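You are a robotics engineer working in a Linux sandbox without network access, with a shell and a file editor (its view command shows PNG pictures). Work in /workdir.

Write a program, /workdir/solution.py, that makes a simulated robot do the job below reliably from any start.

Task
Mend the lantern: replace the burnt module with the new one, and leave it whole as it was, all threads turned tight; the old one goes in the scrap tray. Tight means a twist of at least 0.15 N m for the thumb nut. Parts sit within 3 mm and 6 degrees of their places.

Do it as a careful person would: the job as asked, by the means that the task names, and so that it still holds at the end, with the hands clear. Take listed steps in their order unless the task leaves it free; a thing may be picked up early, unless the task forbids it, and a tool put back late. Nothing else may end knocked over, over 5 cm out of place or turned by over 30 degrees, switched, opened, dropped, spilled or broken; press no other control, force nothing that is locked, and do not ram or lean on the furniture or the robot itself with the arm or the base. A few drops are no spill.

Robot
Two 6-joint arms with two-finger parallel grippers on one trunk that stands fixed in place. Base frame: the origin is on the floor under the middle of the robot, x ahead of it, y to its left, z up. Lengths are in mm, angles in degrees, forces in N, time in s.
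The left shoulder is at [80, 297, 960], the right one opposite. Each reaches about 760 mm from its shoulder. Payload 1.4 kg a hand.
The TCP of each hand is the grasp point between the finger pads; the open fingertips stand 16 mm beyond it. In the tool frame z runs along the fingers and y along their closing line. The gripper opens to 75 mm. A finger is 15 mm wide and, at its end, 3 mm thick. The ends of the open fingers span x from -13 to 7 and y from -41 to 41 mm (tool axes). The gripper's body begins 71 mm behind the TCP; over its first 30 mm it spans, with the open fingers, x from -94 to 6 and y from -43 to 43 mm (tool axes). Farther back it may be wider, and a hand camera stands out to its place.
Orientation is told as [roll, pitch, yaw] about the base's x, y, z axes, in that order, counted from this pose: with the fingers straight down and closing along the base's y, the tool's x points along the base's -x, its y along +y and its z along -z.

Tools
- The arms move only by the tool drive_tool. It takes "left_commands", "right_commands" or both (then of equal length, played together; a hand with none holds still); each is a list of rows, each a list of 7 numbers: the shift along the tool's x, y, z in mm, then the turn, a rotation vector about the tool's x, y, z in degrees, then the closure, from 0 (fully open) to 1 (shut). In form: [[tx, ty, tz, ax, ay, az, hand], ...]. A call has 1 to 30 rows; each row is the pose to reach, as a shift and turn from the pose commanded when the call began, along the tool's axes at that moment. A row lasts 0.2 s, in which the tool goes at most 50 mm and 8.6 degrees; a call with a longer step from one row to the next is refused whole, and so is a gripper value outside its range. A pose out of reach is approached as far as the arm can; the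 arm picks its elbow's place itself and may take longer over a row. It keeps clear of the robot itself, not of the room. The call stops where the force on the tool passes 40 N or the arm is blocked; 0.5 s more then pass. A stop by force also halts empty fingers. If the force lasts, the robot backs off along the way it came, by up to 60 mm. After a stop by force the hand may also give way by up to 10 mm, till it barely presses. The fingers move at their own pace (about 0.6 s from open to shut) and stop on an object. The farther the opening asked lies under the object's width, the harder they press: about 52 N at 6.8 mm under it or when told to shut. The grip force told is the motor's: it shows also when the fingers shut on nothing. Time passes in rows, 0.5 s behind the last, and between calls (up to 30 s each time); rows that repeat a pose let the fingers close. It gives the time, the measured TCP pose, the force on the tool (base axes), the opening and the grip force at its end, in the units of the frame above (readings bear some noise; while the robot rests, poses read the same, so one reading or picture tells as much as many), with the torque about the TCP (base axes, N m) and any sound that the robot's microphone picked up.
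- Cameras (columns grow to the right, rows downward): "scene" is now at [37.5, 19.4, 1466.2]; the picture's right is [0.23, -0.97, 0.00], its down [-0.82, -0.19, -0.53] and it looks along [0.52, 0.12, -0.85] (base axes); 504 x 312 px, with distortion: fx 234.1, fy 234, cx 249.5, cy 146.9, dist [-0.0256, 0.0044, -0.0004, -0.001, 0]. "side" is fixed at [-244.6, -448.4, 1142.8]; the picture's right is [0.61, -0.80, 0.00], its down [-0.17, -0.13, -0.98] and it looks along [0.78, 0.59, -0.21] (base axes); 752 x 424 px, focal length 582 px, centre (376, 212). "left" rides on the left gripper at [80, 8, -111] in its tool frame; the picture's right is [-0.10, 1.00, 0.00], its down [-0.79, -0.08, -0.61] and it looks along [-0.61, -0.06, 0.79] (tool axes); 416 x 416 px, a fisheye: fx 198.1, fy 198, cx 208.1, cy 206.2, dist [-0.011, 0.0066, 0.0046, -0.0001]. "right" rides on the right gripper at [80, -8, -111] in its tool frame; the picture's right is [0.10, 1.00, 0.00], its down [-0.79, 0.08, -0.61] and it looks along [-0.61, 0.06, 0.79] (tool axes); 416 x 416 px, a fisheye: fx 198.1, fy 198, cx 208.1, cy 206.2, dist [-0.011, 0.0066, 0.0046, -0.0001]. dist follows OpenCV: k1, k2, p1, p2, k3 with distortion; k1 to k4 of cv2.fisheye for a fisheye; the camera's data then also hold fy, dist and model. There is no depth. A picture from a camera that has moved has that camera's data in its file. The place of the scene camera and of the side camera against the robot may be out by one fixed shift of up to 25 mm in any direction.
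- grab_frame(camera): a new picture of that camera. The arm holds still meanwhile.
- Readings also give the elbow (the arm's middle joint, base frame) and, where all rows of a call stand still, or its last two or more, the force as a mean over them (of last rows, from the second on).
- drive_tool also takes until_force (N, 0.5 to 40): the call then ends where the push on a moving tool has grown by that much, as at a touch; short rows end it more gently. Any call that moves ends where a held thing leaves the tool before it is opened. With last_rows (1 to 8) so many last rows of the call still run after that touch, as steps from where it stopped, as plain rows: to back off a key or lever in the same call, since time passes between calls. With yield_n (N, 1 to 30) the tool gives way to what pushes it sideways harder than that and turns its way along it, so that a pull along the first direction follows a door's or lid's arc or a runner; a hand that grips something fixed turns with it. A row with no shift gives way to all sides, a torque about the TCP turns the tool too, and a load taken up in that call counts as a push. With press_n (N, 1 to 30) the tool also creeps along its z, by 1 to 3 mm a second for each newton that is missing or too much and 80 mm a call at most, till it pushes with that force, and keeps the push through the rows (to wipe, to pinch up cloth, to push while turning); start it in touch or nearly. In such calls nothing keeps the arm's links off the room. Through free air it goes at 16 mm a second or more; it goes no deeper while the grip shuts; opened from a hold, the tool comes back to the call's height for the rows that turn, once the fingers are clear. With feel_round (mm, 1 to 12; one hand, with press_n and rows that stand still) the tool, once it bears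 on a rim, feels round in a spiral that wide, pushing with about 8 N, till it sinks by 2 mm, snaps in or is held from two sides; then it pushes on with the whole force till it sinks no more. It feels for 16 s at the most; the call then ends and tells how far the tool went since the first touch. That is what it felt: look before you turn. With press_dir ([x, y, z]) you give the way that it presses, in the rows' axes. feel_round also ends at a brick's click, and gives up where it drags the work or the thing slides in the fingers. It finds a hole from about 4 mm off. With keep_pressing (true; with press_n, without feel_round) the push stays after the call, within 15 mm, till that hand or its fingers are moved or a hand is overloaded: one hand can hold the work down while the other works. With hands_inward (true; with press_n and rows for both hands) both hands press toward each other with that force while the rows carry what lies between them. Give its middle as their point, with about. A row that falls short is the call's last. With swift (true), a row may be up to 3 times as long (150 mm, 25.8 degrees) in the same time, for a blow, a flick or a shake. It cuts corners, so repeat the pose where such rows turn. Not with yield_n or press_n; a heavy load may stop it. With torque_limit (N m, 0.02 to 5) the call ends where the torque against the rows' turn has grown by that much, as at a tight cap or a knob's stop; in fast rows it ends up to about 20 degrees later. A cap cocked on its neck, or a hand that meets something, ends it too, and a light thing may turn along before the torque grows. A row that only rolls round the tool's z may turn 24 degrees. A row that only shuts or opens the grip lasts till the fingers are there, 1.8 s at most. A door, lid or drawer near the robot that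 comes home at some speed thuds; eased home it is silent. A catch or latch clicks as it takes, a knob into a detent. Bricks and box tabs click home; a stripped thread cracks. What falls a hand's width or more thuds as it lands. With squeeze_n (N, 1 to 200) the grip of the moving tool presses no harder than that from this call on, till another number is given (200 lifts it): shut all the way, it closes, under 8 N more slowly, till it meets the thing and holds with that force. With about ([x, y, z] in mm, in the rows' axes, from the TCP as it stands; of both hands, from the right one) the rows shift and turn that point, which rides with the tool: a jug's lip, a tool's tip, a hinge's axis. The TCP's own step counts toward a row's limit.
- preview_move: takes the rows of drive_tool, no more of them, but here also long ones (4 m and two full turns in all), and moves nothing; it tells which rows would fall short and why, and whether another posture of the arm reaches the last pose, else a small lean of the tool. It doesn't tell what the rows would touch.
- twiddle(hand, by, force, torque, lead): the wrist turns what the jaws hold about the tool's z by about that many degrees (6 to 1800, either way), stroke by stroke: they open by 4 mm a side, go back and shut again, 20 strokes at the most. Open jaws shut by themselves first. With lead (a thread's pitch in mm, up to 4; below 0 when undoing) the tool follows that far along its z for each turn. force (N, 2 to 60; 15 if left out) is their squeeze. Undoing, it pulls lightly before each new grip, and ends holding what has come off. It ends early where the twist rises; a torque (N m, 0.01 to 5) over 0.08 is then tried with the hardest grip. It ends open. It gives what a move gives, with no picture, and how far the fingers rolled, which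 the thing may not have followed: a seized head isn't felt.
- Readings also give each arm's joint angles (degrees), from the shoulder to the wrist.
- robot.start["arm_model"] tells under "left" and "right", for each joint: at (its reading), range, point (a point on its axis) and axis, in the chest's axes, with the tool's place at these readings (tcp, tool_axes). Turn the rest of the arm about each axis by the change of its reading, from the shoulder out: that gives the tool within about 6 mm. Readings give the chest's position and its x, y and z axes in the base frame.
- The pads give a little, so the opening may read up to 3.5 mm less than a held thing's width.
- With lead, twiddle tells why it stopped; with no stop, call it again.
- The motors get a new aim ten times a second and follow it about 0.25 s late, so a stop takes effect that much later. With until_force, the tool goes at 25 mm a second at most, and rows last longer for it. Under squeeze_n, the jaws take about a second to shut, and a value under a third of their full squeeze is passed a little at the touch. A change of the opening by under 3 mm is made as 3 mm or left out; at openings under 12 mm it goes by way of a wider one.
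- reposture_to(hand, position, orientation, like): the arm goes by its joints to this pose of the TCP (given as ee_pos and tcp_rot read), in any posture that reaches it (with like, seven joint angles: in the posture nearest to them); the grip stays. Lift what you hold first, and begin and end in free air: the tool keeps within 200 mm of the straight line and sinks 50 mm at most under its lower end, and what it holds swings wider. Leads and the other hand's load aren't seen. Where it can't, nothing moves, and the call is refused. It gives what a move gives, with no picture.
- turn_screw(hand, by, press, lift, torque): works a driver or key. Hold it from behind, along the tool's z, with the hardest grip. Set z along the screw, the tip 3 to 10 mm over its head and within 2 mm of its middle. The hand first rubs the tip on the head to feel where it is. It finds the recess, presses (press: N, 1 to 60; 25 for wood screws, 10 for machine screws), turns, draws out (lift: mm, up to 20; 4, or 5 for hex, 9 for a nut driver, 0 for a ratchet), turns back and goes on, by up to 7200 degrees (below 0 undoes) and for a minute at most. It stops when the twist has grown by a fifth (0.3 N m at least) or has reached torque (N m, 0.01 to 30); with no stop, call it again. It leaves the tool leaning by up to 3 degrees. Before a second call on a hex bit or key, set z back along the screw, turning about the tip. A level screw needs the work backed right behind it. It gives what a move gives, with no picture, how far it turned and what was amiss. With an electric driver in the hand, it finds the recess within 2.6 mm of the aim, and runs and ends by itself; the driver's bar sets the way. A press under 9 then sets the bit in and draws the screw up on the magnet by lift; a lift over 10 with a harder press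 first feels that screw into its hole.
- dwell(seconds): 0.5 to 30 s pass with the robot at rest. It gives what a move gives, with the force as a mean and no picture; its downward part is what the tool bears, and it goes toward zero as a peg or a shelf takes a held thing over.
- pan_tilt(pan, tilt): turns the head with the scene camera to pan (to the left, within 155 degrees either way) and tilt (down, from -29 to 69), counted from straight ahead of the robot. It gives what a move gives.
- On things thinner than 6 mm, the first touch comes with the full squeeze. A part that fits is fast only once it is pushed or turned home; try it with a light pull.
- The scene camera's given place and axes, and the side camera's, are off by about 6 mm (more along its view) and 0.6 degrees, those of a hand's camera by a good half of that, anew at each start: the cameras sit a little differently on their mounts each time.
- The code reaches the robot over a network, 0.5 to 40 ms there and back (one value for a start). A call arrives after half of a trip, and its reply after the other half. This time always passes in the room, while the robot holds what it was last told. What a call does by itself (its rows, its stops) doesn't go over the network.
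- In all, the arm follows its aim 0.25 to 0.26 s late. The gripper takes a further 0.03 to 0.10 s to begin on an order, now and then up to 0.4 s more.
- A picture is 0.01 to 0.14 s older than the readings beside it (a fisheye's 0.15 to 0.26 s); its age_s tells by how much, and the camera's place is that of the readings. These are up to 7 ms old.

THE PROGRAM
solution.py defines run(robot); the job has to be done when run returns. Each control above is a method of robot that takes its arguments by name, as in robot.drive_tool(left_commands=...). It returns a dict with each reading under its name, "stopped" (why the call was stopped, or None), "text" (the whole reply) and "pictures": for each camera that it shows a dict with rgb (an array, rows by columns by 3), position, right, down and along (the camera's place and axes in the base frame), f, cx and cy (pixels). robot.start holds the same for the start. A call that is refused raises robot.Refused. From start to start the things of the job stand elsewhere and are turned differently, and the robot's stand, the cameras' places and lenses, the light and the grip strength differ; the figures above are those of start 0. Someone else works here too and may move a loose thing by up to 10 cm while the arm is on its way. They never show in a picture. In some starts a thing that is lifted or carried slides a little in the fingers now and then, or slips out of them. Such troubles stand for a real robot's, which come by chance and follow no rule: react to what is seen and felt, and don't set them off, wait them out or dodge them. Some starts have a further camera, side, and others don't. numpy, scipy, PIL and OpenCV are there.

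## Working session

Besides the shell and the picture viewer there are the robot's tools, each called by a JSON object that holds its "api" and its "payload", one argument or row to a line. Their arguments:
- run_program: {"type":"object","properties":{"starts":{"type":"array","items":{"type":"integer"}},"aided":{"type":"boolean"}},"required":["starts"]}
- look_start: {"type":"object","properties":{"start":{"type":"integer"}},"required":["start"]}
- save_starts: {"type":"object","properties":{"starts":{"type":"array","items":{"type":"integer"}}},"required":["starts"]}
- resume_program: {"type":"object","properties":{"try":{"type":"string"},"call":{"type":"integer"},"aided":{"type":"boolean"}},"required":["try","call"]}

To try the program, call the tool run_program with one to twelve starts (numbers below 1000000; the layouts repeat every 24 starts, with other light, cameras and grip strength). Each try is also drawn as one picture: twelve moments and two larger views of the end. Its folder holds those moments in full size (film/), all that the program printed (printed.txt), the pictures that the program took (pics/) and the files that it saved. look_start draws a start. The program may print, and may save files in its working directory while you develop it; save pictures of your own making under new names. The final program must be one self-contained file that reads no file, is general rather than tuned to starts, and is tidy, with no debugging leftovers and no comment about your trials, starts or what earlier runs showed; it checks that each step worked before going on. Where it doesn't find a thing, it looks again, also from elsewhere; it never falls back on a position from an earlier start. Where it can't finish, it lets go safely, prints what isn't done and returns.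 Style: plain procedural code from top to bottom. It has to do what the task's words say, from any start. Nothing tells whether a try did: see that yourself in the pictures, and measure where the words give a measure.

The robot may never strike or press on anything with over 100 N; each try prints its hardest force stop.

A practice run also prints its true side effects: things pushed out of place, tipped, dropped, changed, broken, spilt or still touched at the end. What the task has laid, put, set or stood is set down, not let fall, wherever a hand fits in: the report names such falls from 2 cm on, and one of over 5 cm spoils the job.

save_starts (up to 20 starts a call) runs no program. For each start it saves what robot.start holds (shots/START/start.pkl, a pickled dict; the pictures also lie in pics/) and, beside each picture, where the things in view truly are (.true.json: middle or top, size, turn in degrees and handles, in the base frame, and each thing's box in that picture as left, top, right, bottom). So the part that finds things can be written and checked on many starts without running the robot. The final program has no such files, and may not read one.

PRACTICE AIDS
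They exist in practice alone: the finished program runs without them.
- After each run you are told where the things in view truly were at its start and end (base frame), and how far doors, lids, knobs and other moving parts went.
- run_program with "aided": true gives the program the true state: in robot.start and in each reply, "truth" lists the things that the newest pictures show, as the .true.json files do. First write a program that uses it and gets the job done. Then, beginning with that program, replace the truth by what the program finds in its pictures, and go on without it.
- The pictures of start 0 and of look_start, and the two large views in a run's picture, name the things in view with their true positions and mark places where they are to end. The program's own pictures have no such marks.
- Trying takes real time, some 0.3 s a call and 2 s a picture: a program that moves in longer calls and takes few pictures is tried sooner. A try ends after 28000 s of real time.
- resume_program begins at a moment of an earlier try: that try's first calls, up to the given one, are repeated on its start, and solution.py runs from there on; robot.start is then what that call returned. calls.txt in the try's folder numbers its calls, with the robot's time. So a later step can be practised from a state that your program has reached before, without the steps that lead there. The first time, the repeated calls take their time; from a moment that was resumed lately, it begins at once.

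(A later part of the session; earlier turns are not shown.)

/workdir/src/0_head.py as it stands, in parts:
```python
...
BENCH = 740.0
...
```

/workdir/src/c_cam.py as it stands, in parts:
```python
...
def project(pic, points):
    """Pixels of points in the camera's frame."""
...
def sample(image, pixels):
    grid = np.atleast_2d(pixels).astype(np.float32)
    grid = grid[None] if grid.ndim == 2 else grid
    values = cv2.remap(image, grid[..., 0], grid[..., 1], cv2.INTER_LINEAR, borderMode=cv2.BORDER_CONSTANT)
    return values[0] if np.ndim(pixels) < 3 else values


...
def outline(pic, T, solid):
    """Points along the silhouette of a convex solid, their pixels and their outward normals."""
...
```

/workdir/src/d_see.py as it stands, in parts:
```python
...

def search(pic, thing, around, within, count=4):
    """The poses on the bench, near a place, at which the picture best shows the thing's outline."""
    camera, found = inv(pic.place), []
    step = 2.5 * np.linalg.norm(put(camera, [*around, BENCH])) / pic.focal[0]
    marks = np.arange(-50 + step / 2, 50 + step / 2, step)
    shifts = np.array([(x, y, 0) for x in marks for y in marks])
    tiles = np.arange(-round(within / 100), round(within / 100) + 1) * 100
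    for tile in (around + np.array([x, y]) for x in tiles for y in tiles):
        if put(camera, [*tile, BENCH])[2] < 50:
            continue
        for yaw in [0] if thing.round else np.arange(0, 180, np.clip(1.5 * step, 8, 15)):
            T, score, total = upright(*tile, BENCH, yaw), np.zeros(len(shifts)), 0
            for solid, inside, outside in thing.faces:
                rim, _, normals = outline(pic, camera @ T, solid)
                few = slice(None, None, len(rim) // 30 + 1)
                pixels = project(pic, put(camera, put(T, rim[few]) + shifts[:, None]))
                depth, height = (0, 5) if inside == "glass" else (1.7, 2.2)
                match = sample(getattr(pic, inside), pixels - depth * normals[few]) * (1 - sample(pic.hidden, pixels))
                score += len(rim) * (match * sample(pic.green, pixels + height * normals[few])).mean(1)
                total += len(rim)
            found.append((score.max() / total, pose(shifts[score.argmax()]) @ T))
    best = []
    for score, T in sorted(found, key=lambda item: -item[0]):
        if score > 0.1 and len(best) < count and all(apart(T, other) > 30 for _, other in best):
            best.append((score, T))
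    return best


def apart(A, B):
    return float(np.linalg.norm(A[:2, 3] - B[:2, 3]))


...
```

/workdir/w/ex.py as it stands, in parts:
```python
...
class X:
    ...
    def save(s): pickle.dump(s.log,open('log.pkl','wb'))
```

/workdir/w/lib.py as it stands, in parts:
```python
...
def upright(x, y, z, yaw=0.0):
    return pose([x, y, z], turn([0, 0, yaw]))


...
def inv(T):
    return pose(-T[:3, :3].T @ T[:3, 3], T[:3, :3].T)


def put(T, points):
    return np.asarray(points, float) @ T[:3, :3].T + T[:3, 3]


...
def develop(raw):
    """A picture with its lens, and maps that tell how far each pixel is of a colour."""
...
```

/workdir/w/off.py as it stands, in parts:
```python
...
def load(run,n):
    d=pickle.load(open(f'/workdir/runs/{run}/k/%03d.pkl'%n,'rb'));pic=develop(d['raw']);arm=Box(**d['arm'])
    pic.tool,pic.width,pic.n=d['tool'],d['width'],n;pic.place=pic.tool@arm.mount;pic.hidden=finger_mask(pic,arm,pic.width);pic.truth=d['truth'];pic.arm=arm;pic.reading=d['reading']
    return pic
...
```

```bash
cd /workdir; cat w/dev.py w/ehead.py w/mk.sh w/lg.sh w/tq.sh; echo ------; cat w/e24.py; echo ------; cat w/e5.py
```

```text
# development helpers, appended to the library for experiments
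import pickle, time, os
np.set_printoptions(precision=2,suppress=True,linewidth=190)
_LOG=[None,0,0]
def say(*a):
    if _LOG[0] is None: _LOG[0]=open('log.txt','w')
    print(*[round(float(v),2) if isinstance(v,(float,np.floating)) else v for v in a],file=_LOG[0],flush=True)
def trace(job,arm,rows):
    r=job.reading;h=arm.side;_LOG[1]+=1
    extra=[l for l in r['text'].split('\n') if not l.startswith(('left_','right_','t:','chest','head','left joints','right joints'))]
    T=true_pose(job,arm)
    say('  .',_LOG[1],'t',r['t'],len(rows),h[0],T[:3,3].round(1),round(tool_yaw(T),1),'F',r[h+'_ft_force'],r[h+'_wrist_torque'],'o',r[h+'_opening'],r[h+'_grasp_force'],extra or '')
def keep(job,arm,reply,pic):
    _LOG[1]+=1;_LOG[2]=_LOG[1];job.truth=reply.get('truth',[])
    os.makedirs('k',exist_ok=True);pic.n=_LOG[1]
    pickle.dump(dict(raw=list(reply['pictures'].values())[0],truth=job.truth,reading=job.reading,arm=arm and vars(_pack(arm,{})),tool=getattr(pic,'tool',None),width=getattr(pic,'width',None)),open('k/%03d.pkl'%_LOG[1],'wb'))
def truth(job,*names):
    for t in job.truth:
        if t['name'] in names and 'centre' in t: say('      TRUE',t['name'],t['centre'],t['yaw'],t['tilt'],t['foot_top_z'])
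def _pack(o,memo):
    import types
    if isinstance(o,Box) or isinstance(o,types.SimpleNamespace):
        if id(o) not in memo:
            memo[id(o)]=n=types.SimpleNamespace() if isinstance(o,Box) else Box()
            vars(n).update({k:_pack(v,memo) for k,v in vars(o).items() if k!='robot'})
        return memo[id(o)]
    return [_pack(v,memo) for v in o] if isinstance(o,list) else o
def save_state(job,name='state'):
    pickle.dump(vars(_pack(job,{})),open('%s.pkl'%name,'wb'));say('STATE',name,'after call',_LOG[1])
def load_state(robot,run,name='state'):
    import types
    job=_pack(types.SimpleNamespace(**pickle.load(open(f'/workdir/runs/{run}/{name}.pkl','rb'))),{});job.robot=robot;return job
def now(job,*names):
    job.truth=job.reading.get('truth',[])
    say('      NOW',*['%s %s %s t%s f%s;'%(t['name'][-6:],','.join(str(int(v)) for v in t['centre']),int(t['yaw']),t['tilt'],int(t['foot_top_z'][0])) for t in job.truth if t['name'] in names and 'centre' in t])
def load_pic_state(robot,run,n):
    d=pickle.load(open(f'/workdir/runs/{run}/k/%03d.pkl'%n,'rb'));_LOG[1]=n
    return Box(robot=robot,reading=d['reading'],arm=Box(**d['arm']))
def seen(job,arm,thing,pic,fit):
    if job is not None: say('  SEE',getattr(pic,'n',0),getattr(thing,'name',''),'rms',fit.rms,'sup',int(fit.support),'/',fit.count,'dq',fit.x[:6],'dW',fit.x[6:],'->',(thing.pose@upright(fit.x[6],fit.x[7],0,fit.x[8]))[:2,3].round(1),round(yaw_of(thing.pose)+fit.x[8],1))
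def seen_held(job,arm,part,pic,fit):
    if job is not None:
        H=arm.mount@fit.T;say('  HELD',getattr(pic,'n',0),part.name,'rms',fit.rms,'sup',int(fit.support),'/',fit.count,'dx',fit.x,'at',H[:3,3].round(1),'tilt',round(180-tilt_of(H),1))
NAMES={'new module':['new module'],'burnt module':['burnt module'],'hood':['lantern hood'],'globe':['lantern globe'],'reflector':['cone reflector'],'thumb nut':['thumb nut'],'lantern':['lantern base']}
def count_call(): _LOG[1]+=1
def old_state(robot,run,name,n):
    old=load_state(robot,run,name);_LOG[1]=n
    job=Box(robot=robot,reading=old.reading);make_things(job);arm=job.arm=old.arm;arm.load=arm.watched=None;arm.mounted=90
    job.lantern.pose=old.L.pose;job.clutter=np.zeros(GRID.shape[:2],np.float32)
    return job,arm
def from_truth(job,shift=(-5,-1.5)):
    job.truth=job.robot.start['truth'] if 'truth' in job.robot.start else []
    say([(t['name'],t.get('centre')) for t in job.truth])
def take(job,arm,part,yaw,lean=0):
    grip=inv(part.pose)@tool_pose(part.pose[:3,3]+[0,0,part.grip],yaw,lean);over=part.size[2]+24-part.grip
    travel(job,arm,raised(part.pose@grip,over+40),part.wide)
    assert sight(job,arm,part)
    assert reach_for(job,arm,part,grip,over)
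    if part is job.module:
        for k in range(2):
            pic=look(job,arm);d=stripe_turn(pic,inv(pic.place)@part.pose);say('stripe',d);part.pose=part.pose@upright(0,0,0,d)
    assert close_on(job,arm,part,part.pose);say('held',part.held[:3,3])
    rise(job,arm,20,8);assert sight_held(job,arm,look(job,arm),1)
def stroke(job,arm,N,z0,z1,a,b,width,wait,step=20,rest=1,**k):
    n=int(abs(b-a)/step)+1
    path=[tool_pose([*N[:2],BENCH+z0],a)]*wait+[tool_pose([*N[:2],BENCH+z0+(z1-z0)*i/n],a+(b-a)*i/n) for i in range(1,n+1)]
    return follow(job,arm,path+path[-1:]*rest,width,swift=step>8,**k)
def nowrel(job):
    T={}
    for t in job.reading['truth']:
        if 'centre' in t: T.setdefault(t['name'],[]).append(t)
    b=T['lantern base'][0];h=T.get('lantern hood',[b])[0]
    say('   REL base',b['centre'][:2],b['yaw'],b['tilt'],'hood',h['foot_top_z'],h['tilt'],'nuts',[(n['centre'][:2],wrap(n['yaw']-b['yaw']),n['foot_top_z'][0]) for n in T.get('thumb nut',[]) if n['foot_top_z'][0]>800])
def nut_height(job,arm,pic,nut):
    T0=inv(true_pose(job,arm)@arm.mount)@job.lantern.pose@nut.seat
    f=fit_edges(pic,lambda x:T0@pose(x),lambda T,r:solid_edges(pic,T,NUT,r),np.diag([.1,.1,3])**2,(6,4,2.5));say('   NUT z',f.x,f.support);return f.x[2]
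#!/bin/bash
# builds an experimental solution.py: library + dev helpers + experiment file
cd /workdir; cat src/0_head.py src/[a-y]_*.py w/dev.py > w/lib.py; cat w/lib.py w/ehead.py $1 > solution.py; python3 -m py_compile solution.py
#!/bin/bash
# lg.sh run [grep -v pattern] : compact log
grep -v "${2:-^$}" /workdir/runs/$1/log.txt | sed 's/\[ */[/g; s/  */ /g; s/, /,/g; s/np.float64//g' | cut -c1-${3:-150}
#!/bin/bash
/workdir/w/lg.sh $1 'SEE' 330 | awk '/^ \. /{l=$0} /REL/{split(l,a,"F "); printf "\n%s %s %s", substr(a[1],3,4), a[2], $0} /^lag/{printf " %s",$0} /^nut|STATE/{printf "\n%s",$0}' | sed 's/REL base//; s/\.0\([],)]\)/\1/g; s/  */ /g' | cut -c1-220
------
def run(robot):
    job=load_state(robot,'029_start0','fine1');s=load_pic_state(robot,'030_start0',617);arm=job.arm=s.arm;job.reading=robot.start;L=job.lantern
    arm.load=None;arm.watched=None
    for n in job.nuts: n.seat[2,3]=116
    dress_lantern(job)
    L.pose=upright(449,216,740,-61)
    st=pickle.load(open('/workdir/shots/0/start.pkl','rb'));H=job.helper=make_arm(Box(robot=Box(start=st),reading=st),'right');H.command=forward(H,joints(job,H))
    assert sight(job,arm,L,stray=6)
    rise(job,arm,35)
    grip=tool_pose([0,0,126],0)
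    move(job,arm,raised(L.pose@grip,35),75)
    assert reach_for(job,arm,L,grip,30)
    assert close_on(job,arm,L,L.pose);nowrel(job)
    rise(job,arm,20,8);nowrel(job)
    goal=upright(365,165,740,-122)
    move(job,arm,raised(goal@inv(L.held),20));nowrel(job)
    move(job,arm,raised(goal@inv(L.held),-3),step=6);nowrel(job)
    T=true_pose(job,arm)@L.held;L.pose=upright(*T[:2,3],740,yaw_of(T));let_go(job,arm,75);nowrel(job);arm.watched=None
    rise(job,arm,40);assert sight(job,arm,L)
    nut=job.nuts[0];N=put(L.pose,nut.seat[:3,3])
    move(job,arm,tool_pose(N+[0,0,45],outward(arm,N)+50),44);assert sight(job,arm,L)
    hold=tool_pose([34,0,110],180,60)
    move(job,H,tool_pose([330,-250,980],40,30))
    move(job,H,L.pose@pose([90,0,50])@hold,75)
    assert sight(job,H,L,stray=5)
    move(job,H,L.pose@pose([55,0,0])@hold,75)
    assert sight(job,H,L,stray=1)
    move(job,H,L.pose@hold,75,step=15);look(job,H);nowrel(job)
    set_grip(job,H,50,3);look(job,H);nowrel(job)
    arm.watched=None
    assert sight(job,arm,L,stray=5)
    grip=inv(L.pose)@tool_pose(put(L.pose,nut.seat[:3,3])+[0,0,21],outward(arm,N)+50)
    assert reach_for(job,arm,L,grip,22)
    save_state(job,'held')
    N=put(L.pose,nut.seat[:3,3]);a=outward(arm,N)+50
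    set_grip(job,arm,10,3)
    for j in range(25):
        stroke(job,arm,N,137,137,a-5*j,a-5*j-5,10,0,step=8,rest=2);nowrel(job)
        say('lag',wrap(tool_yaw(read_pose(job,arm))-tool_yaw(arm.command)),'yaw',tool_yaw(read_pose(job,arm)),job.reading['right_ft_force'],job.reading['right_wrist_torque'])
        if 'crack' in job.reading['text']: break
------
BASE=prism([(z,62.03,36.2,23.9) for z in (6.5,44.5)])
HOOD=prism([(z,61.6,29.35,23.1) for z in (112.1,115.05)])
NUTS=[lathe([(121.1,12.05),(131,12.05)],(s*47,0)) for s in(-1,1)]
FACES=[(BASE,'orange','green',1),(HOOD,'orange','green',1),(NUTS[0],'dark','coloured',1),(NUTS[1],'dark','coloured',1)]
ALL=('thumb nut','lantern base','lantern hood','lantern globe','cone reflector','burnt module','new module')
def down(job,arm,p,yaw,lean=0,**k):
    return move(job,arm,tool_pose(p,yaw,lean),**k)
def stroke(job,arm,N,z0,z1,a,b,width,wait,**k):
    n=int(abs(b-a)/20)+1
    path=[tool_pose([*N[:2],BENCH+z0],a)]*wait+[tool_pose([*N[:2],BENCH+z0+(z1-z0)*i/n],a+(b-a)*i/n) for i in range(1,n+1)]
    path+=path[-1:]
    return follow(job,arm,path,[1-width/75]*len(path),swift=True,**k)
def here(job,arm):
    T=true_pose(job,arm);return T[:3,3],tool_yaw(T)
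def rise(job,arm,z,step=15,**k):
    p,y=here(job,arm);return down(job,arm,[*p[:2],BENCH+z],y,step=step,**k)
def rel(job,arm):
    T=inv(job.L.pose)@true_pose(job,arm);say('     tool in L',T[:3,3].round(1),turn_of(T[:3,:3]@FINGERS_DOWN).round(1))
def run(robot):
    job=Box(robot=robot,reading=robot.start);arm=job.arm=make_arm(job,'left');t0=time.time()
    tr=[t for t in robot.start['truth'] if t['name']=='lantern base'][0]
    L=job.L=Box(name='L',pose=upright(*tr['centre'][:2],740,tr['yaw']))
    down(job,arm,[350,340,930],0)
    f=fit_mount(arm,look(job,arm));say(f.x,f.rms,f.support);arm.mount=inv(f.T)
    down(job,arm,put(L.pose,[0,0,175]),0);assert sight(job,arm,L,FACES,(6,3),(16,10,6,4,2.5))
    for s,spot in((-1,(350,350)),(1,(350,400))):
        N=put(L.pose,[47*s,0,0]);mid=bearing(N[:2]-[60,300]);a,b=mid-108,mid+108
        down(job,arm,N+[0,0,160],b,width=44);sight(job,arm,L,FACES)
        down(job,arm,N+[0,0,155],a,width=44);sight(job,arm,L,FACES)
        N=put(L.pose,[47*s,0,0]);z=135.
        down(job,arm,N+[0,0,z],a,step=8);assert sight(job,arm,L,FACES);rel(job,arm)
        for k in range(14):
            N=put(L.pose,[47*s,0,0])
            stroke(job,arm,N,z,z+.6+(2.5 if k>=10 else 0),a,b,18,3);z+=.6;now(job,'thumb nut','lantern base')
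            if k>=10:
                rise(job,arm,z+6,step=3,learn=False);now(job,'thumb nut','lantern base')
                o,P=arm.offset.copy(),arm.spread.copy()
                sight(job,arm,L,FACES[:2],(3,3));rel(job,arm)
                if put(inv(L.pose),here(job,arm)[0])[2]>z+3.5 and [t for t in job.truth if t['name']=='lantern base'][0]['tilt']<1: break
                arm.offset,arm.spread=o,P
                rise(job,arm,z,step=3,learn=False)
            stroke(job,arm,N,z,z,b,a,44,2)
            if k%3==0: assert sight(job,arm,L,FACES[:2],(3,3));rel(job,arm)
        rise(job,arm,175,step=8);sight(job,arm,L,FACES[:2],(2,2));now(job,'thumb nut','lantern base')
        down(job,arm,[*spot,915],0);look(job,arm)
        down(job,arm,[*spot,740+19+15],0);look(job,arm)
        down(job,arm,[*spot,740+19-2],0,step=5,learn=False);now(job,'thumb nut');look(job,arm)
        set_grip(job,arm,44,2);look(job,arm);now(job,'thumb nut')
        rise(job,arm,60);look(job,arm);rise(job,arm,175,step=35)
        save_state(job,'n%d'%s)
    say(time.time()-t0)
```

```bash
cd /workdir; cat w/t4.py; echo -----; cat w/tab.py; python3 w/tab.py | head -40; ls w; ls shots/0 shots/0/pics
```

```text
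import sys;sys.path.insert(0,'w')
from off import *
import lib,tab,time
lib.say=lambda *a:None
for s in range(24):
    st=pickle.load(open(f'shots/{s}/start.pkl','rb'));pic=develop(st['pictures']['scene']);job=Box();make_things(job);D=tab.things(s);o='%2d'%s
    t0=time.time()
    for th,n in ((job.lantern,'lantern base'),(job.tray,'scrap tray'),(job.module,'new module')):
        c=np.array(D[n][0]['centre'][:2]);f=search(pic,th,np.array([500,50]),400,4 if th is job.module else 2)
        o+=' | '+' '.join('%s%.2f'%('*' if np.linalg.norm(T[:2,3]-c)<50 else '',sc)+('/%.2f'%yellowness(pic,T) if th is job.module else '')+('(%d,%d,%d)'%(*(T[:2,3]-c),wrap(yaw_of(T)-D[n][0]['yaw'],180)) if np.linalg.norm(T[:2,3]-c)<50 else '') for sc,T in f)
    print(o,'%.1f'%(time.time()-t0))
-----
import json,numpy as np,glob,pickle
def things(s):
    D={}
    for f in glob.glob(f'shots/{s}/pics/000_*.true.json'):
        for t in json.load(open(f))['things']:
            if 'centre' in t: D.setdefault(t['name'],[]);  D[t['name']]+=[t] if all(u['centre']!=t['centre'] for u in D[t['name']]) else []
    return D
if __name__=='__main__':
  for s in range(24):
    D=things(s);o=f'{s:2d} '
    for n in('lantern base','new module','scrap tray','leaflet'):
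        for t in D.get(n,[])[:1]:
            c=np.array(t['centre'][:2]);o+=f"| {n[-6:]} {c[0]:4.0f},{c[1]:4.0f} y{t['yaw']:4.0f} "
            if n!='leaflet': o+=f"L{np.hypot(*(c-[60,300])):4.0f} R{np.hypot(*(c-[60,-300])):4.0f} "
    print(o,[int(t['yaw']) for t in D.get('thumb nut',[])])
 0 | n base  429, 232 y -31 L 375 R 647 | module  556, 151 y 125 L 518 R 670 | p tray  544,  12 y-176 L 563 R 576  [-31, -31]
 1 | n base  451, 111 y -46 L 434 R 567 | module  409,-118 y-117 L 545 R 394 | p tray  515,-170 y -90 L 654 R 473  [-46, -46]
 2 | n base  503, 239 y -75 L 447 R 698 | module  399,  11 y 108 L 445 R 460 | p tray  543,  27 y  15 L 555 R 583  [-75, -75]
 3 | n base  524, 231 y -73 L 469 R 705 | module  490, 413 y  74 L 445 R 833 | p tray  294, 192 y -39 L 258 R 545  [-73, -73]
 4 | n base  391, 114 y -54 L 380 R 530 | module  506,  78 y  95 L 498 R 585 | p tray  353, -60 y-178 L 464 R 379  [-54, -54]
 5 | n base  487,  50 y -62 L 495 R 552 | module  582, 242 y 156 L 525 R 752 | p tray  615,-170 y -90 L 727 R 570  [-62, -62]
 6 | n base  503,  55 y-160 L 506 R 568 | module  486, 257 y -35 L 428 R 701 | p tray  515,-170 y -90 L 654 R 473  [-160, -160]
 7 | n base  395, 180 y-110 L 356 R 585 | module  658, 298 y -52 L 598 R 846 | p tray  605,  39 y 101 L 604 R 642  [-110, -110]
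 8 | n base  316,-106 y-114 L 480 R 321 | module  526, 229 y 111 L 471 R 705 | p tray  536,  43 y -73 L 541 R 587  [-114, -114]
 9 | n base  432, 107 y -61 L 419 R 551 | module  457, -25 y 123 L 513 R 483 | p tray  565, -70 y -90 L 626 R 555  [-61, -61]
10 | n base  456, -72 y -85 L 543 R 457 | module  565, 202 y  45 L 514 R 712 | p tray  615, -70 y -90 L 667 R 601  [-85, -85]
11 | n base  496, 205 y -41 L 446 R 667 | module  415, -26 y-170 L 482 R 448 | p tray  515,-170 y -90 L 654 R 473  [-41, -41]
12 | n base  442, -66 y -80 L 529 R 448 | module  581, 180 y -49 L 535 R 708 | p tray  600, -46 y-179 L 641 R 597  [-80, -80]
13 | n base  497,  82 y-121 L 488 R 580 | module  353, 184 y  91 L 315 R 566 | p tray  465, -70 y -90 L 549 R 466 | eaflet  705, 120 y -92  [-121, -121]
14 | n base  453,  45 y-110 L 468 R 523 | module  546, 268 y  89 L 487 R 748 | p tray  615,-170 y -90 L 727 R 570  [-110, -110]
15 | n base  406,  71 y -99 L 415 R 507 | module  486, 385 y-112 L 434 R 807 | p tray  565, -20 y -90 L 598 R 577  [-99, -99]
16 | n base  515, 156 y -64 L 477 R 644 | module  697, 150 y -98 L 654 R 780 | p tray  599, -30 y 161 L 632 R 603  [-64, -64]
17 | n base  449,  -9 y -95 L 497 R 486 | module  411, 108 y-164 L 400 R 538 | p tray  618, -51 y 149 L 659 R 611  [-95, -95]
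18 | n base  391, 258 y -58 L 334 R 649 | module  383,  56 y 104 L 405 R 481 | p tray  505,  48 y-142 L 511 R 565  [-58, -58]
19 | n base  480, 272 y -98 L 421 R 710 | module  623, 265 y 117 L 564 R 798 | p tray  519,  91 y 129 L 504 R 603  [-98, -98]
20 | n base  528, 209 y-138 L 477 R 691 | module  376, -39 y 169 L 463 R 410 | p tray  539,  51 y 164 L 540 R 594  [-138, -138]
21 | n base  483, -52 y -25 L 550 R 490 | module  345,  85 y 165 L 357 R 479 | p tray  515,-220 y -90 L 691 R 462  [-25, -25]
22 | n base  386, 221 y-123 L 335 R 615 | module  443, 415 y-163 L 400 R 811 | p tray  397,  40 y  96 L 426 R 479  [-123, -123]
23 | n base  363, -35 y -84 L 452 R 403 | module  298,-318 y-138 L 662 R 239 | p tray  404,-262 y  90 L 659 R 346 | eaflet  643,-392 y-135  [-84, -84]
__pycache__
a.png
an14.py
b.png
c.png
cal1.pkl
cal1.py
cal2.py
cal3.py
cal4.py
cal5.py
cal6.py
cal7.py
chk.py
d.png
dev.py
dump.py
e.png
e1.py
e10.py
e11.py
e12.py
e13.py
e14.py
e15.py
e16.py
e17.py
e18.py
e19.py
e2.py
e20.py
e21.py
e22.py
e23.py
e24.py
e3.py
e4.py
e5.py
e6.py
e7.py
e8.py
e9.py
ehead.py
ex.py
f.png
kin0.py
km.py
lg.sh
lib.py
mk.sh
mont.py
off.py
p48.png
p56.png
p58.png
p60.png
p65.png
p75.png
src_old
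summ.py
t1.py
t2.py
t3.py
t4.py
tab.py
tq.sh
vis0.py
shots/0:
pics
start.pkl

shots/0/pics:
000_left.json
000_left.png
000_left.true.json
000_right.json
000_right.png
000_right.true.json
000_scene.json
000_scene.png
000_scene.true.json
000_side.json
000_side.png
000_side.true.json
```

View /workdir/start0/pics/000_scene.png

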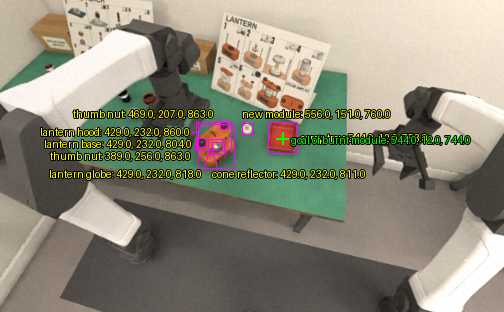

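```bash
cd /workdir; cat w/off.py; w/mk.sh w/e24.py; cat > w/t5.py <<'E'
import sys;sys.path.insert(0,'w')
from off import *
import lib
rows=[]
for s in (3,11,17,19,21,23):
    st=pickle.load(open(f'shots/{s}/start.pkl','rb'));pic=develop(st['pictures']['scene'])
    a=pic.raw[10:230,120:440];m=(np.dstack([pic.orange,pic.green*0.6,pic.red])*255).astype(np.uint8)[10:230,120:440]
    rows.append(np.hstack([a,m]))
im=np.hstack([np.vstack(rows[:3]),np.vstack(rows[3:])])
from PIL import Image
Image.fromarray(im).resize((int(im.shape[1]*1.3),int(im.shape[0]*1.3))).save('w/a.png')
E
python3 w/t5.py
```

```text
import sys;sys.path.insert(0,'/workdir/w')
from lib import *
from scipy.optimize import least_squares
def load(run,n):
    d=pickle.load(open(f'/workdir/runs/{run}/k/%03d.pkl'%n,'rb'));pic=develop(d['raw']);arm=Box(**d['arm'])
    pic.tool,pic.width,pic.n=d['tool'],d['width'],n;pic.place=pic.tool@arm.mount;pic.hidden=finger_mask(pic,arm,pic.width);pic.truth=d['truth'];pic.arm=arm;pic.reading=d['reading']
    return pic
def tr(pic,name,k=0):
    t=[t for t in pic.truth if t['name']==name and 'centre' in t][k];return upright(*t['centre'][:2],t['foot_top_z'][0],t['yaw'])
def fit6(pic,T0,faces,sig=(6,6,3,1,1,3),reaches=(10,6,4,2.5,2.5),mid=60):
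    return fit_edges(pic,lambda x:T0@pose([0,0,mid])@pose(x[:3],turn(x[3:]))@pose([0,0,-mid]),lambda T,r:solid_edges(pic,T,faces,r),np.diag(sig)**2.,reaches)
def draw(pic,items,box=(110,70,300,300),sc=3):
    im=cv2.resize(np.ascontiguousarray(pic.raw[box[1]:box[3],box[0]:box[2],::-1]),None,fx=sc,fy=sc,interpolation=cv2.INTER_CUBIC)
    for T,solid in items:
        px=outline(pic,T,solid)[1] if len(solid)>8 else project(pic,put(T,solid))
        for p in (px-box[:2]+.5)*sc-.5: cv2.circle(im,tuple(np.round(p*8).astype(int)),6,(255,0,255),-1,cv2.LINE_AA,3)
    cv2.putText(im,str(pic.n),(3,14),0,.5,(0,255,255));return im
def sheet(ims,cols,out='/workdir/w/a.png'):
    h,w=max(i.shape[0] for i in ims),max(i.shape[1] for i in ims)
    W=np.zeros((h*((len(ims)+cols-1)//cols),w*cols,3),np.uint8)
    for k,im in enumerate(ims): W[h*(k//cols):h*(k//cols)+im.shape[0],w*(k%cols):w*(k%cols)+im.shape[1]]=im
    cv2.imwrite(out,W)
```

View /workdir/w/a.png

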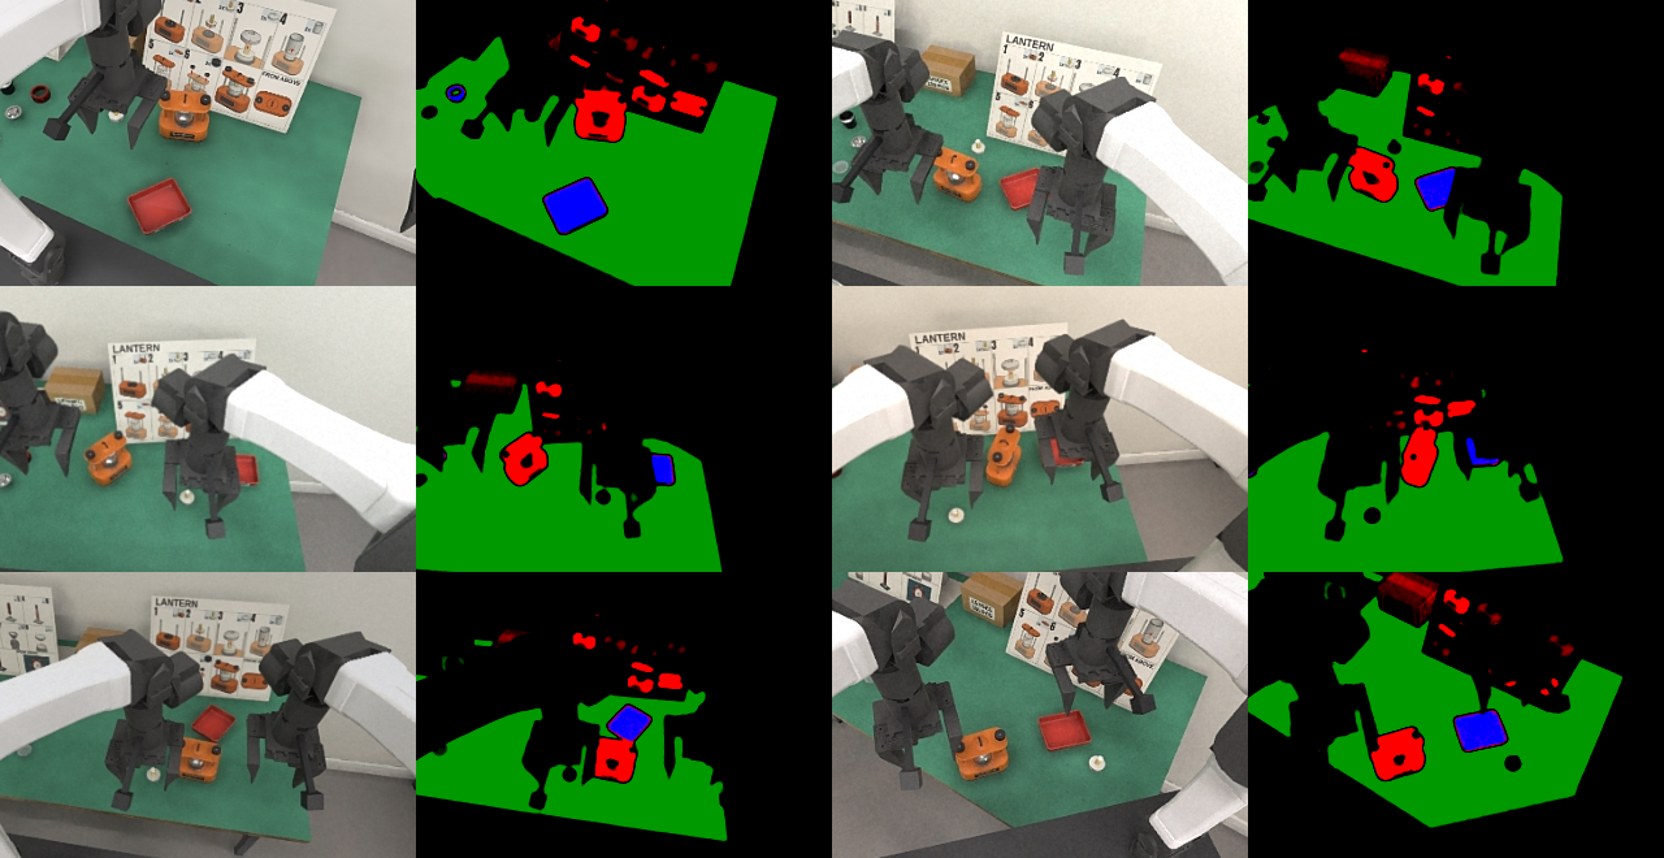

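```bash
cd /workdir; python3 - <<'E'
import re
s=open('src/d_see.py').read()
a=s.index('def search(');b=s.index('def apart(')
s=s[:a]+'''def likeness(pic, thing, T, shifts):
    """How well the picture shows the thing, from 0 to 1, at each of some small shifts from T."""
    camera, nearer, score, total = inv(pic.place), [], 0, 0
    for solid, inside, _ in reversed(thing.faces):
        rim, pixels, normals = outline(pic, camera @ T, solid)
        weight, few = len(rim), slice(None, None, len(rim) // 30 + 1)
        shown = [all(cv2.pointPolygonTest(other, pixel, True) < -2 for other in nearer) for pixel in pixels[few].tolist()]
        nearer.append(pixels.astype(np.float32))
        rim, normals, colour = rim[few][shown], normals[few][shown], getattr(pic, inside)
        if len(rim):
            pixels, within = (project(pic, put(camera, put(T, points) + shifts[:, None]))
                              for points in (rim, 0.75 * rim + 0.25 * solid.mean(0)))
            depth, height = (0, 5) if inside == "glass" else (1.7, 2.2)
            match = sample(colour, pixels - depth * normals) * (1 - sample(pic.hidden, pixels))
            match *= sample(pic.green if thing.round else 1 - colour, pixels + height * normals)
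            filled = 1 if inside == "glass" else sample(colour, within).mean(1)
            score, total = score + weight * np.mean(shown) * match.mean(1) * filled, total + weight * np.mean(shown)
    return score / total


def search(pic, thing, around, within, count=4):
    """The poses on the bench, near a place, at which the picture best shows the thing."""
    camera, found = inv(pic.place), []
    step = 2.0 * np.linalg.norm(put(camera, [*around, BENCH])) / pic.focal[0]
    marks = np.arange(-50 + step / 2, 50 + step / 2, step)
    shifts = np.array([(x, y, 0) for x in marks for y in marks])
    tiles = np.arange(-round(within / 100), round(within / 100) + 1) * 100
    for tile in (around + np.array([x, y]) for x in tiles for y in tiles):
        if put(camera, [*tile, BENCH])[2] > 50:
            for yaw in [0] if thing.round else range(0, 180, 10):
                score = likeness(pic, thing, upright(*tile, BENCH, yaw), shifts)
                found.append((score.max(), upright(*(tile + shifts[score.argmax(), :2]), BENCH, yaw)))
    best = []
    for score, T in sorted(found, key=lambda item: -item[0]):
        if score > 0.1 and len(best) < count and all(apart(T, other) > 1.5 * thing.size[1] + 10 for _, other in best):
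            best.append((score, T))
    return best


'''+s[b:]
open('src/d_see.py','w').write(s)
E
w/mk.sh w/e24.py; sed -i 's/4 if th is job.module else 2/3 if th is job.module else 2/' w/t4.py; python3 w/t4.py
```

```text
 0 | *0.42(-1,1,1) 0.25 | *0.46(5,6,6) | *0.66/0.09(-2,4,55) 0.39/0.04 0.31/0.04 7.2
 1 | *0.35(-15,0,6) 0.33 |  | 0.34/0.03 0.31/0.01 0.30/0.02 7.3
 2 | *0.41(-19,1,-5) 0.21 | *0.42(-15,25,85) | *0.65/0.07(-8,10,72) 0.29/0.03 0.20/0.03 9.7
 3 | *0.48(-5,-14,3) 0.24 | *0.58(5,-10,-1) | *0.29/0.09(-3,-17,-74) 0.28/0.02 0.21/0.02 8.9
 4 | *0.45(13,4,-6) 0.24 | *0.46(22,7,-2) | *0.37/0.07(12,-1,85) 0.26/0.01 0.24/0.11 7.5
 5 | *0.35(0,-7,2) 0.22 | *0.12(-15,6,-90) | 0.39/0.00 0.37/0.02 0.33/0.02 9.1
 6 | *0.42(-18,3,0) 0.31 |  | 0.33/0.02 0.32/-0.00 0.20/0.02 6.6
 7 | *0.41(-20,-20,0) 0.24 | *0.31(-9,-7,79) | 0.41/0.03 0.27/0.03 0.18/0.02 8.2
 8 | *0.39(-12,10,4) 0.28 |  | *0.61/0.08(-13,8,69) 0.36/0.03 0.19/0.02 6.5
 9 | *0.48(-11,4,1) 0.24 |  | 0.26/0.02 *0.21/0.01(-36,-4,57) 0.20/0.02 7.3
10 | *0.40(-17,11,-5) 0.24 | *0.41(-11,9,0) | 0.31/0.03 0.30/0.02 0.19/0.02 7.9
11 | *0.47(-3,6,1) 0.26 | 0.11 | *0.64/0.06(-6,8,-10) 0.33/0.00 0.27/0.02 6.9
12 | *0.46(6,16,0) 0.24 | *0.46(7,10,89) | 0.39/0.03 0.18/0.01 0.18/0.03 8.1
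13 | *0.49(19,3,1) 0.22 | *0.26(26,-1,-10) | *0.66/0.07(19,1,89) 0.20/0.01 0.18/-0.01 9.0
14 | *0.42(-15,-6,0) 0.24 |  | 0.41/0.01 0.25/-0.02 0.22/0.02 7.9
15 | *0.42(-2,-5,-1) 0.22 | *0.21(-5,-14,0) | *0.40/0.11(-1,-12,-68) 0.30/0.02 0.18/0.04 9.0
16 | *0.44(-17,-15,4) 0.21 | *0.24(-26,-22,89) | *0.69/0.12(-24,-15,-82) 0.38/0.03 0.22/0.03 8.7
17 | *0.39(-15,8,5) 0.29 | *0.47(-24,10,1) | *0.57/0.07(-17,3,-16) 0.31/0.02 0.20/0.04 6.9
18 | *0.48(-4,-15,-2) 0.20 | *0.54(1,-11,2) | *0.65/0.07(-3,-13,76) 0.39/-0.01 0.34/0.03 9.2
19 | *0.43(-12,14,-2) 0.25 | *0.26(-10,12,1) | *0.70/0.09(-14,14,63) 0.35/0.03 0.30/0.03 7.4
20 | *0.50(17,7,-2) 0.26 | 0.20 | *0.58/0.08(16,8,11) 0.30/-0.00 0.27/0.03 8.1
21 | *0.45(-6,8,5) 0.27 | *0.12(-1,-31,0) | *0.68/0.06(-8,1,15) 0.49/0.03 0.41/0.00 6.2
22 | *0.43(4,-5,3) 0.22 | *0.51(12,-5,-6) | *0.66/0.10(3,-11,-17) 0.33/0.03 0.29/0.02 7.3
23 | *0.49(-2,-2,-6) 0.28 | *0.66(0,-12,0) | *0.68/0.08(0,-12,-42) 0.36/0.02 0.31/0.02 6.4
```

```bash
cd /workdir; for n in 6 13 15 17 18 19 22; do echo "--- e$n"; cat w/e$n.py | cut -c1-220; done
```

```text
--- e6
BASE=prism([(z,62.03,36.2,23.9) for z in (6.5,44.5)])
HOOD=prism([(z,61.6,29.35,23.1) for z in (112.1,115.05)])
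NUTS=[lathe([(121.1,12.05),(131,12.05)],(s*47,0)) for s in(-1,1)]
FACES=[(BASE,'orange','green',1),(HOOD,'orange','green',1),(NUTS[0],'dark','coloured',1),(NUTS[1],'dark','coloured',1)]
ALL=('thumb nut','lantern base','lantern hood','lantern globe','cone reflector','burnt module','new module')
def down(job,arm,p,yaw,lean=0,**k):
    return move(job,arm,tool_pose(p,yaw,lean),**k)
def stroke(job,arm,N,z0,z1,a,b,width,wait,**k):
    n=int(abs(b-a)/20)+1
    path=[tool_pose([*N[:2],BENCH+z0],a)]*wait+[tool_pose([*N[:2],BENCH+z0+(z1-z0)*i/n],a+(b-a)*i/n) for i in range(1,n+1)]
    path+=path[-1:]
    return follow(job,arm,path,[1-width/75]*len(path),swift=True,**k)
def here(job,arm):
    T=true_pose(job,arm);return T[:3,3],tool_yaw(T)
def rise(job,arm,z,step=15,**k):
    p,y=here(job,arm);return down(job,arm,[*p[:2],BENCH+z],y,step=step,**k)
def rel(job,arm):
    T=inv(job.L.pose)@true_pose(job,arm);say('     tool in L',T[:3,3].round(1),turn_of(T[:3,:3]@FINGERS_DOWN).round(1))
def run(robot):
    job=load_state(robot,'011_start0','n1');arm=job.arm;L=job.L;_LOG[1]=98
    y=yaw_of(L.pose)
    down(job,arm,put(L.pose,[0,0,165]),y+90,width=75);sight(job,arm,L,FACES[:2],(3,3))
    down(job,arm,put(L.pose,[0,0,165]),y);sight(job,arm,L,FACES[:2]);y=yaw_of(L.pose)
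    down(job,arm,put(L.pose,[0,0,125]),y,step=10);sight(job,arm,L,FACES[:2]);rel(job,arm)
    set_grip(job,arm,52,3);look(job,arm);now(job,*ALL)
    rise(job,arm,135,step=4);look(job,arm);now(job,*ALL)
    rise(job,arm,170,step=10);look(job,arm);now(job,*ALL)
    save_state(job,'hoodup')
    down(job,arm,[450,400,910],0);look(job,arm)
    down(job,arm,[450,400,740+21+15],0);look(job,arm)
    down(job,arm,[450,400,740+21-2],0,step=5,learn=False);look(job,arm);now(job,'lantern hood')
    set_grip(job,arm,75,3);look(job,arm);now(job,'lantern hood')
    rise(job,arm,70);look(job,arm);rise(job,arm,165,step=35);look(job,arm)
    for dy in (90,-60,0):
        down(job,arm,put(L.pose,[0,0,150]),y+dy);sight(job,arm,L,FACES[:1],(3,3))
    now(job,*ALL)
    save_state(job,'hood')
--- e13
def install(job,arm,part,yaw):
    travel(job,arm,load_at(job,arm,140,yaw));watch(job,arm,3,.5)
    ok=enter(job,arm,yaw,6);say('ENTERED',part.name,ok)
    if part not in job.nuts:
        move(job,arm,load_at(job,arm,part.seat[2,3]-2,yaw),step=4,learn=False);watch(job,arm);now(job,*NAMES[part.name],'lantern base')
    let_go(job,arm,part.wide);part.fitted=True;dress_lantern(job);now(job,*NAMES[part.name])
    move(job,arm,raised(true_pose(job,arm),740+160-true_pose(job,arm)[2,3]),step=20);sight(job,arm,job.lantern);now(job,*NAMES[part.name])
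    save_state(job,part.name[-4:])
def run(robot):
    job,arm=old_state(robot,'015_start0','seat',212);L=job.lantern;M=job.module
    for t,p in zip(job.nuts+[job.hood,job.globe,job.reflector,job.burnt,M,job.tray],[(352,351,0),(353,398,0),(454,399,0),(411,89,0),(348,157,0),(352,480,0),(477,106,136-180),(544,12,4)]):
        t.fitted=False;t.pose=upright(p[0]-5,p[1]-1.5,740,p[2])
    dress_lantern(job)
    take(job,arm,M,-44,20);now(job,'new module');install(job,arm,M,0)
    for part,yaw in ((job.reflector,-45),(job.globe,-20),(job.hood,0),(job.nuts[1],0)):
        take(job,arm,part,yaw);now(job,*NAMES[part.name])
        install(job,arm,part,0 if part is job.hood else yaw_of(part.pose)-yaw)
--- e15
def glide(job,arm,T,fade,wind,top=9,tail=(0,)):
    q0=inverse(arm,T,true_joints(job,arm));up=inverse(arm,raised(T,top),q0)-q0
    way=np.sign(up);way[[0,4,5]]=[1,-np.sign(arm.sidew),1]
    extra=way*np.maximum(np.array(wind)-np.abs(up),0)
    qs=[q0+(up+extra)*w for w in fade]+[q0]*len(tail)
    poses=[forward(arm,q-arm.offset-slack(arm,q,-way)+arm.bias+arm.friction*way*(1 if i<2 else -1)) for i,q in enumerate(qs)]
    arm.sense=-way
    send(job,arm,poses,[arm.closure]*len(poses))
    return up
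def run(robot):
    job=load_state(robot,'022_start0','dule');_LOG[1]=240;arm=job.arm;L=job.lantern
    L.faces=BASE+ROD_TIPS
    move(job,arm,tool_pose(L.pose[:3,3]+[0,0,150],-30),75);sight(job,arm,L)
    J=forward(arm,true_joints(job,arm),True)[1];arm.sidew=J[:3,0]@J[:3,4]
    rng=np.random.default_rng(1);W=L.pose.copy();out={}
    for name,fade,wind,tail in (('A',(1,1,.75,.5,.25,0),(1,1.5,1.2,1.5,2,2),(0,)),('B',(1,1,.5,0),(1,1.5,1.2,1.5,2,2),(0,)),('C',(1,1,.7,.45,.25,.1,.03,0),(1,1.5,1.2,1.5,2,2),(0,0)),('D',(1,1,.5,0),(.6,1,.7,1,1,1),(0,)))
        R=[]
        for k in range(9):
            aim=np.r_[rng.uniform(-1.5,1.5,2),150];T=tool_pose(W[:3,3]+aim,-30)
            up=glide(job,arm,T,fade,wind,tail=tail)
            pic=look(job,arm);T0=inv(pic.place)@W
            f=fit_edges(pic,lambda x:T0@pose(x[:3],turn(x[3:])),lambda T,r:solid_edges(pic,T,L.faces,r),np.diag([5,5,2,.5,.5,2])**2.,(6,4,2.5,2.5))
            P=W@inv(f.T)@inv(arm.mount);q=true_joints(job,arm)
            R.append(np.r_[(P-T)[:3,3],tool_yaw(P)+30,(true_pose(job,arm)-T)[:3,3],q-inverse(arm,T,q)])
        R=np.array(R);say('VAR',name,up);say('VAR mean',R.mean(0));say('VAR std ',R.std(0))
--- e17
def stroke(job,arm,N,z0,z1,a,b,width,wait,step=20,**k):
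    n=int(abs(b-a)/step)+1
    path=[tool_pose([*N[:2],BENCH+z0],a)]*wait+[tool_pose([*N[:2],BENCH+z0+(z1-z0)*i/n],a+(b-a)*i/n) for i in range(1,n+1)]
    return follow(job,arm,path+path[-1:],width,swift=step>8,**k)
def run(robot):
    job=load_state(robot,'025_start0','hood');_LOG[1]=348;arm=job.arm;L=job.lantern
    part=job.nuts[1];take(job,arm,part,0)
    N=put(L.pose,[47,0,0]);mid=outward(arm,N);a,b=mid+106,mid-106
    yaw=yaw_of(part.pose)+a-yaw_of(L.pose);part.seat[2,3]=122
    travel(job,arm,load_at(job,arm,140,yaw));watch(job,arm,3,.5)
    assert fit_in(job,arm,yaw,6);part.seat[2,3]=116
    save_state(job,'nuton')
    z=141.
    for k in range(14):
        N=put(L.pose,[47,0,0])
        ok=stroke(job,arm,N,z-2,z-2.6,a,b,18,3 if k else 0,torque_limit=.12);z=max(z-.6,135);now(job,'thumb nut','lantern base')
        if not ok: break
        stroke(job,arm,N,z,z,b,a,44,2)
        if k%3==0: assert sight(job,arm,L,stray=2)
    save_state(job,'snug')
--- e18
def spin(job,arm,nut,count,first):
    L=job.lantern
    for k in range(count):
        N=put(L.pose,nut.seat[:3,3]);mid=outward(arm,N);a,b=mid+106,mid-106;z=nut.seat[2,3]+19
        ok=stroke(job,arm,N,z,z-.6,a,b,18,3 if k or not first else 0,torque_limit=.12);nowrel(job)
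        if not ok: return
        nut.seat[2,3]=max(nut.seat[2,3]-.59,116);nut.fitted=True;arm.load=nut.held=None;dress_lantern(job)
        stroke(job,arm,N,z,z,b,a,44,2)
        pic=look(job,arm);assert sight(job,arm,L,pic,stray=2);nut_height(job,arm,pic,nut)
def run(robot):
    job=load_state(robot,'026_start0','nuton');_LOG[1]=365;arm=job.arm;L=job.lantern
    job.nuts[1].seat[2,3]=122
    spin(job,arm,job.nuts[1],9,True)
    rise(job,arm,30)
    part=job.nuts[0];take(job,arm,part,0)
    N=put(L.pose,[-47,0,0]);mid=outward(arm,N);a,b=mid+106,mid-106
    yaw=yaw_of(part.pose)+a-yaw_of(L.pose);part.seat[2,3]=122
    travel(job,arm,load_at(job,arm,140,yaw));watch(job,arm,3,.5)
    assert fit_in(job,arm,yaw,6)
    spin(job,arm,part,9,True)
    save_state(job,'both')
    for k in range(3):
        N=put(L.pose,[-47,0,0]);mid=outward(arm,N)
        for j in range(6):
            stroke(job,arm,N,134,134,mid+106-35*j,mid+106-35*j-35,18,0 if j else 3,step=12,rest=2);nowrel(job)
        stroke(job,arm,N,135,135,mid-104,mid+106,44,2);assert sight(job,arm,L,stray=4)
--- e19
def tw(job,arm,**k):
    job.reading=job.robot.twiddle(hand=arm.side,**k);trace(job,arm,[]);arm.command=forward(arm,joints(job,arm));arm.closure=1-opening(job,arm)/75;nowrel(job)
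def run(robot):
    job=load_state(robot,'027_start0','both');s=load_pic_state(robot,'027_start0',428);arm=job.arm=s.arm;job.reading=robot.start;L=job.lantern
    arm.load=None;arm.watched=L
    for n in job.nuts: n.seat[2,3]=119;n.fitted=True;n.held=None
    dress_lantern(job)
    assert sight(job,arm,L,stray=3)
    for i,by in ((0,720),(1,720),(0,720),(1,720),(0,360),(1,360)):
        nut=job.nuts[i];N=put(L.pose,nut.seat[:3,3]);mid=outward(arm,N)
        rise(job,arm,25)
        grip=inv(L.pose)@tool_pose(N+[0,0,18],mid+40)
        move(job,arm,raised(L.pose@grip,25),44)
        assert reach_for(job,arm,L,grip,22)
        say('TWIDDLE',i)
        tw(job,arm,by=by,lead=1,torque=.2,force=15)
        set_grip(job,arm,44,2)
        pic=look(job,arm);assert sight(job,arm,L,pic,stray=4);nut.seat[2,3]+=nut_height(job,arm,pic,nut);dress_lantern(job)
--- e22
def raw(job,arm,rows,**k):
    job.reading=job.robot.drive_tool(left_commands=rows,**k);trace(job,arm,rows);nowrel(job)
def run(robot):
    job=load_state(robot,'029_start0','fine1');s=load_pic_state(robot,'030_start0',617);arm=job.arm=s.arm;job.reading=robot.start;L=job.lantern
    arm.load=None;arm.watched=L
    c=1-10/75
    set_grip(job,arm,10,3);nowrel(job)
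    raw(job,arm,[[0,0,0,0,0,0,c]]*10,press_n=20)
    raw(job,arm,[[0,0,0,0,0,0,c]]*3)
    for lim in (.2,.3,.45,.7,1.2):
        raw(job,arm,[[0,0,0,0,0,0,c]]*4+[[0,0,0,0,0,2*(i+1),c] for i in range(12)],press_n=20,torque_limit=lim)
    raw(job,arm,[[0,0,0,0,0,0,c]]*3)
    raw(job,arm,[[0,0,0,0,0,0,1-44/75]]*3)
```

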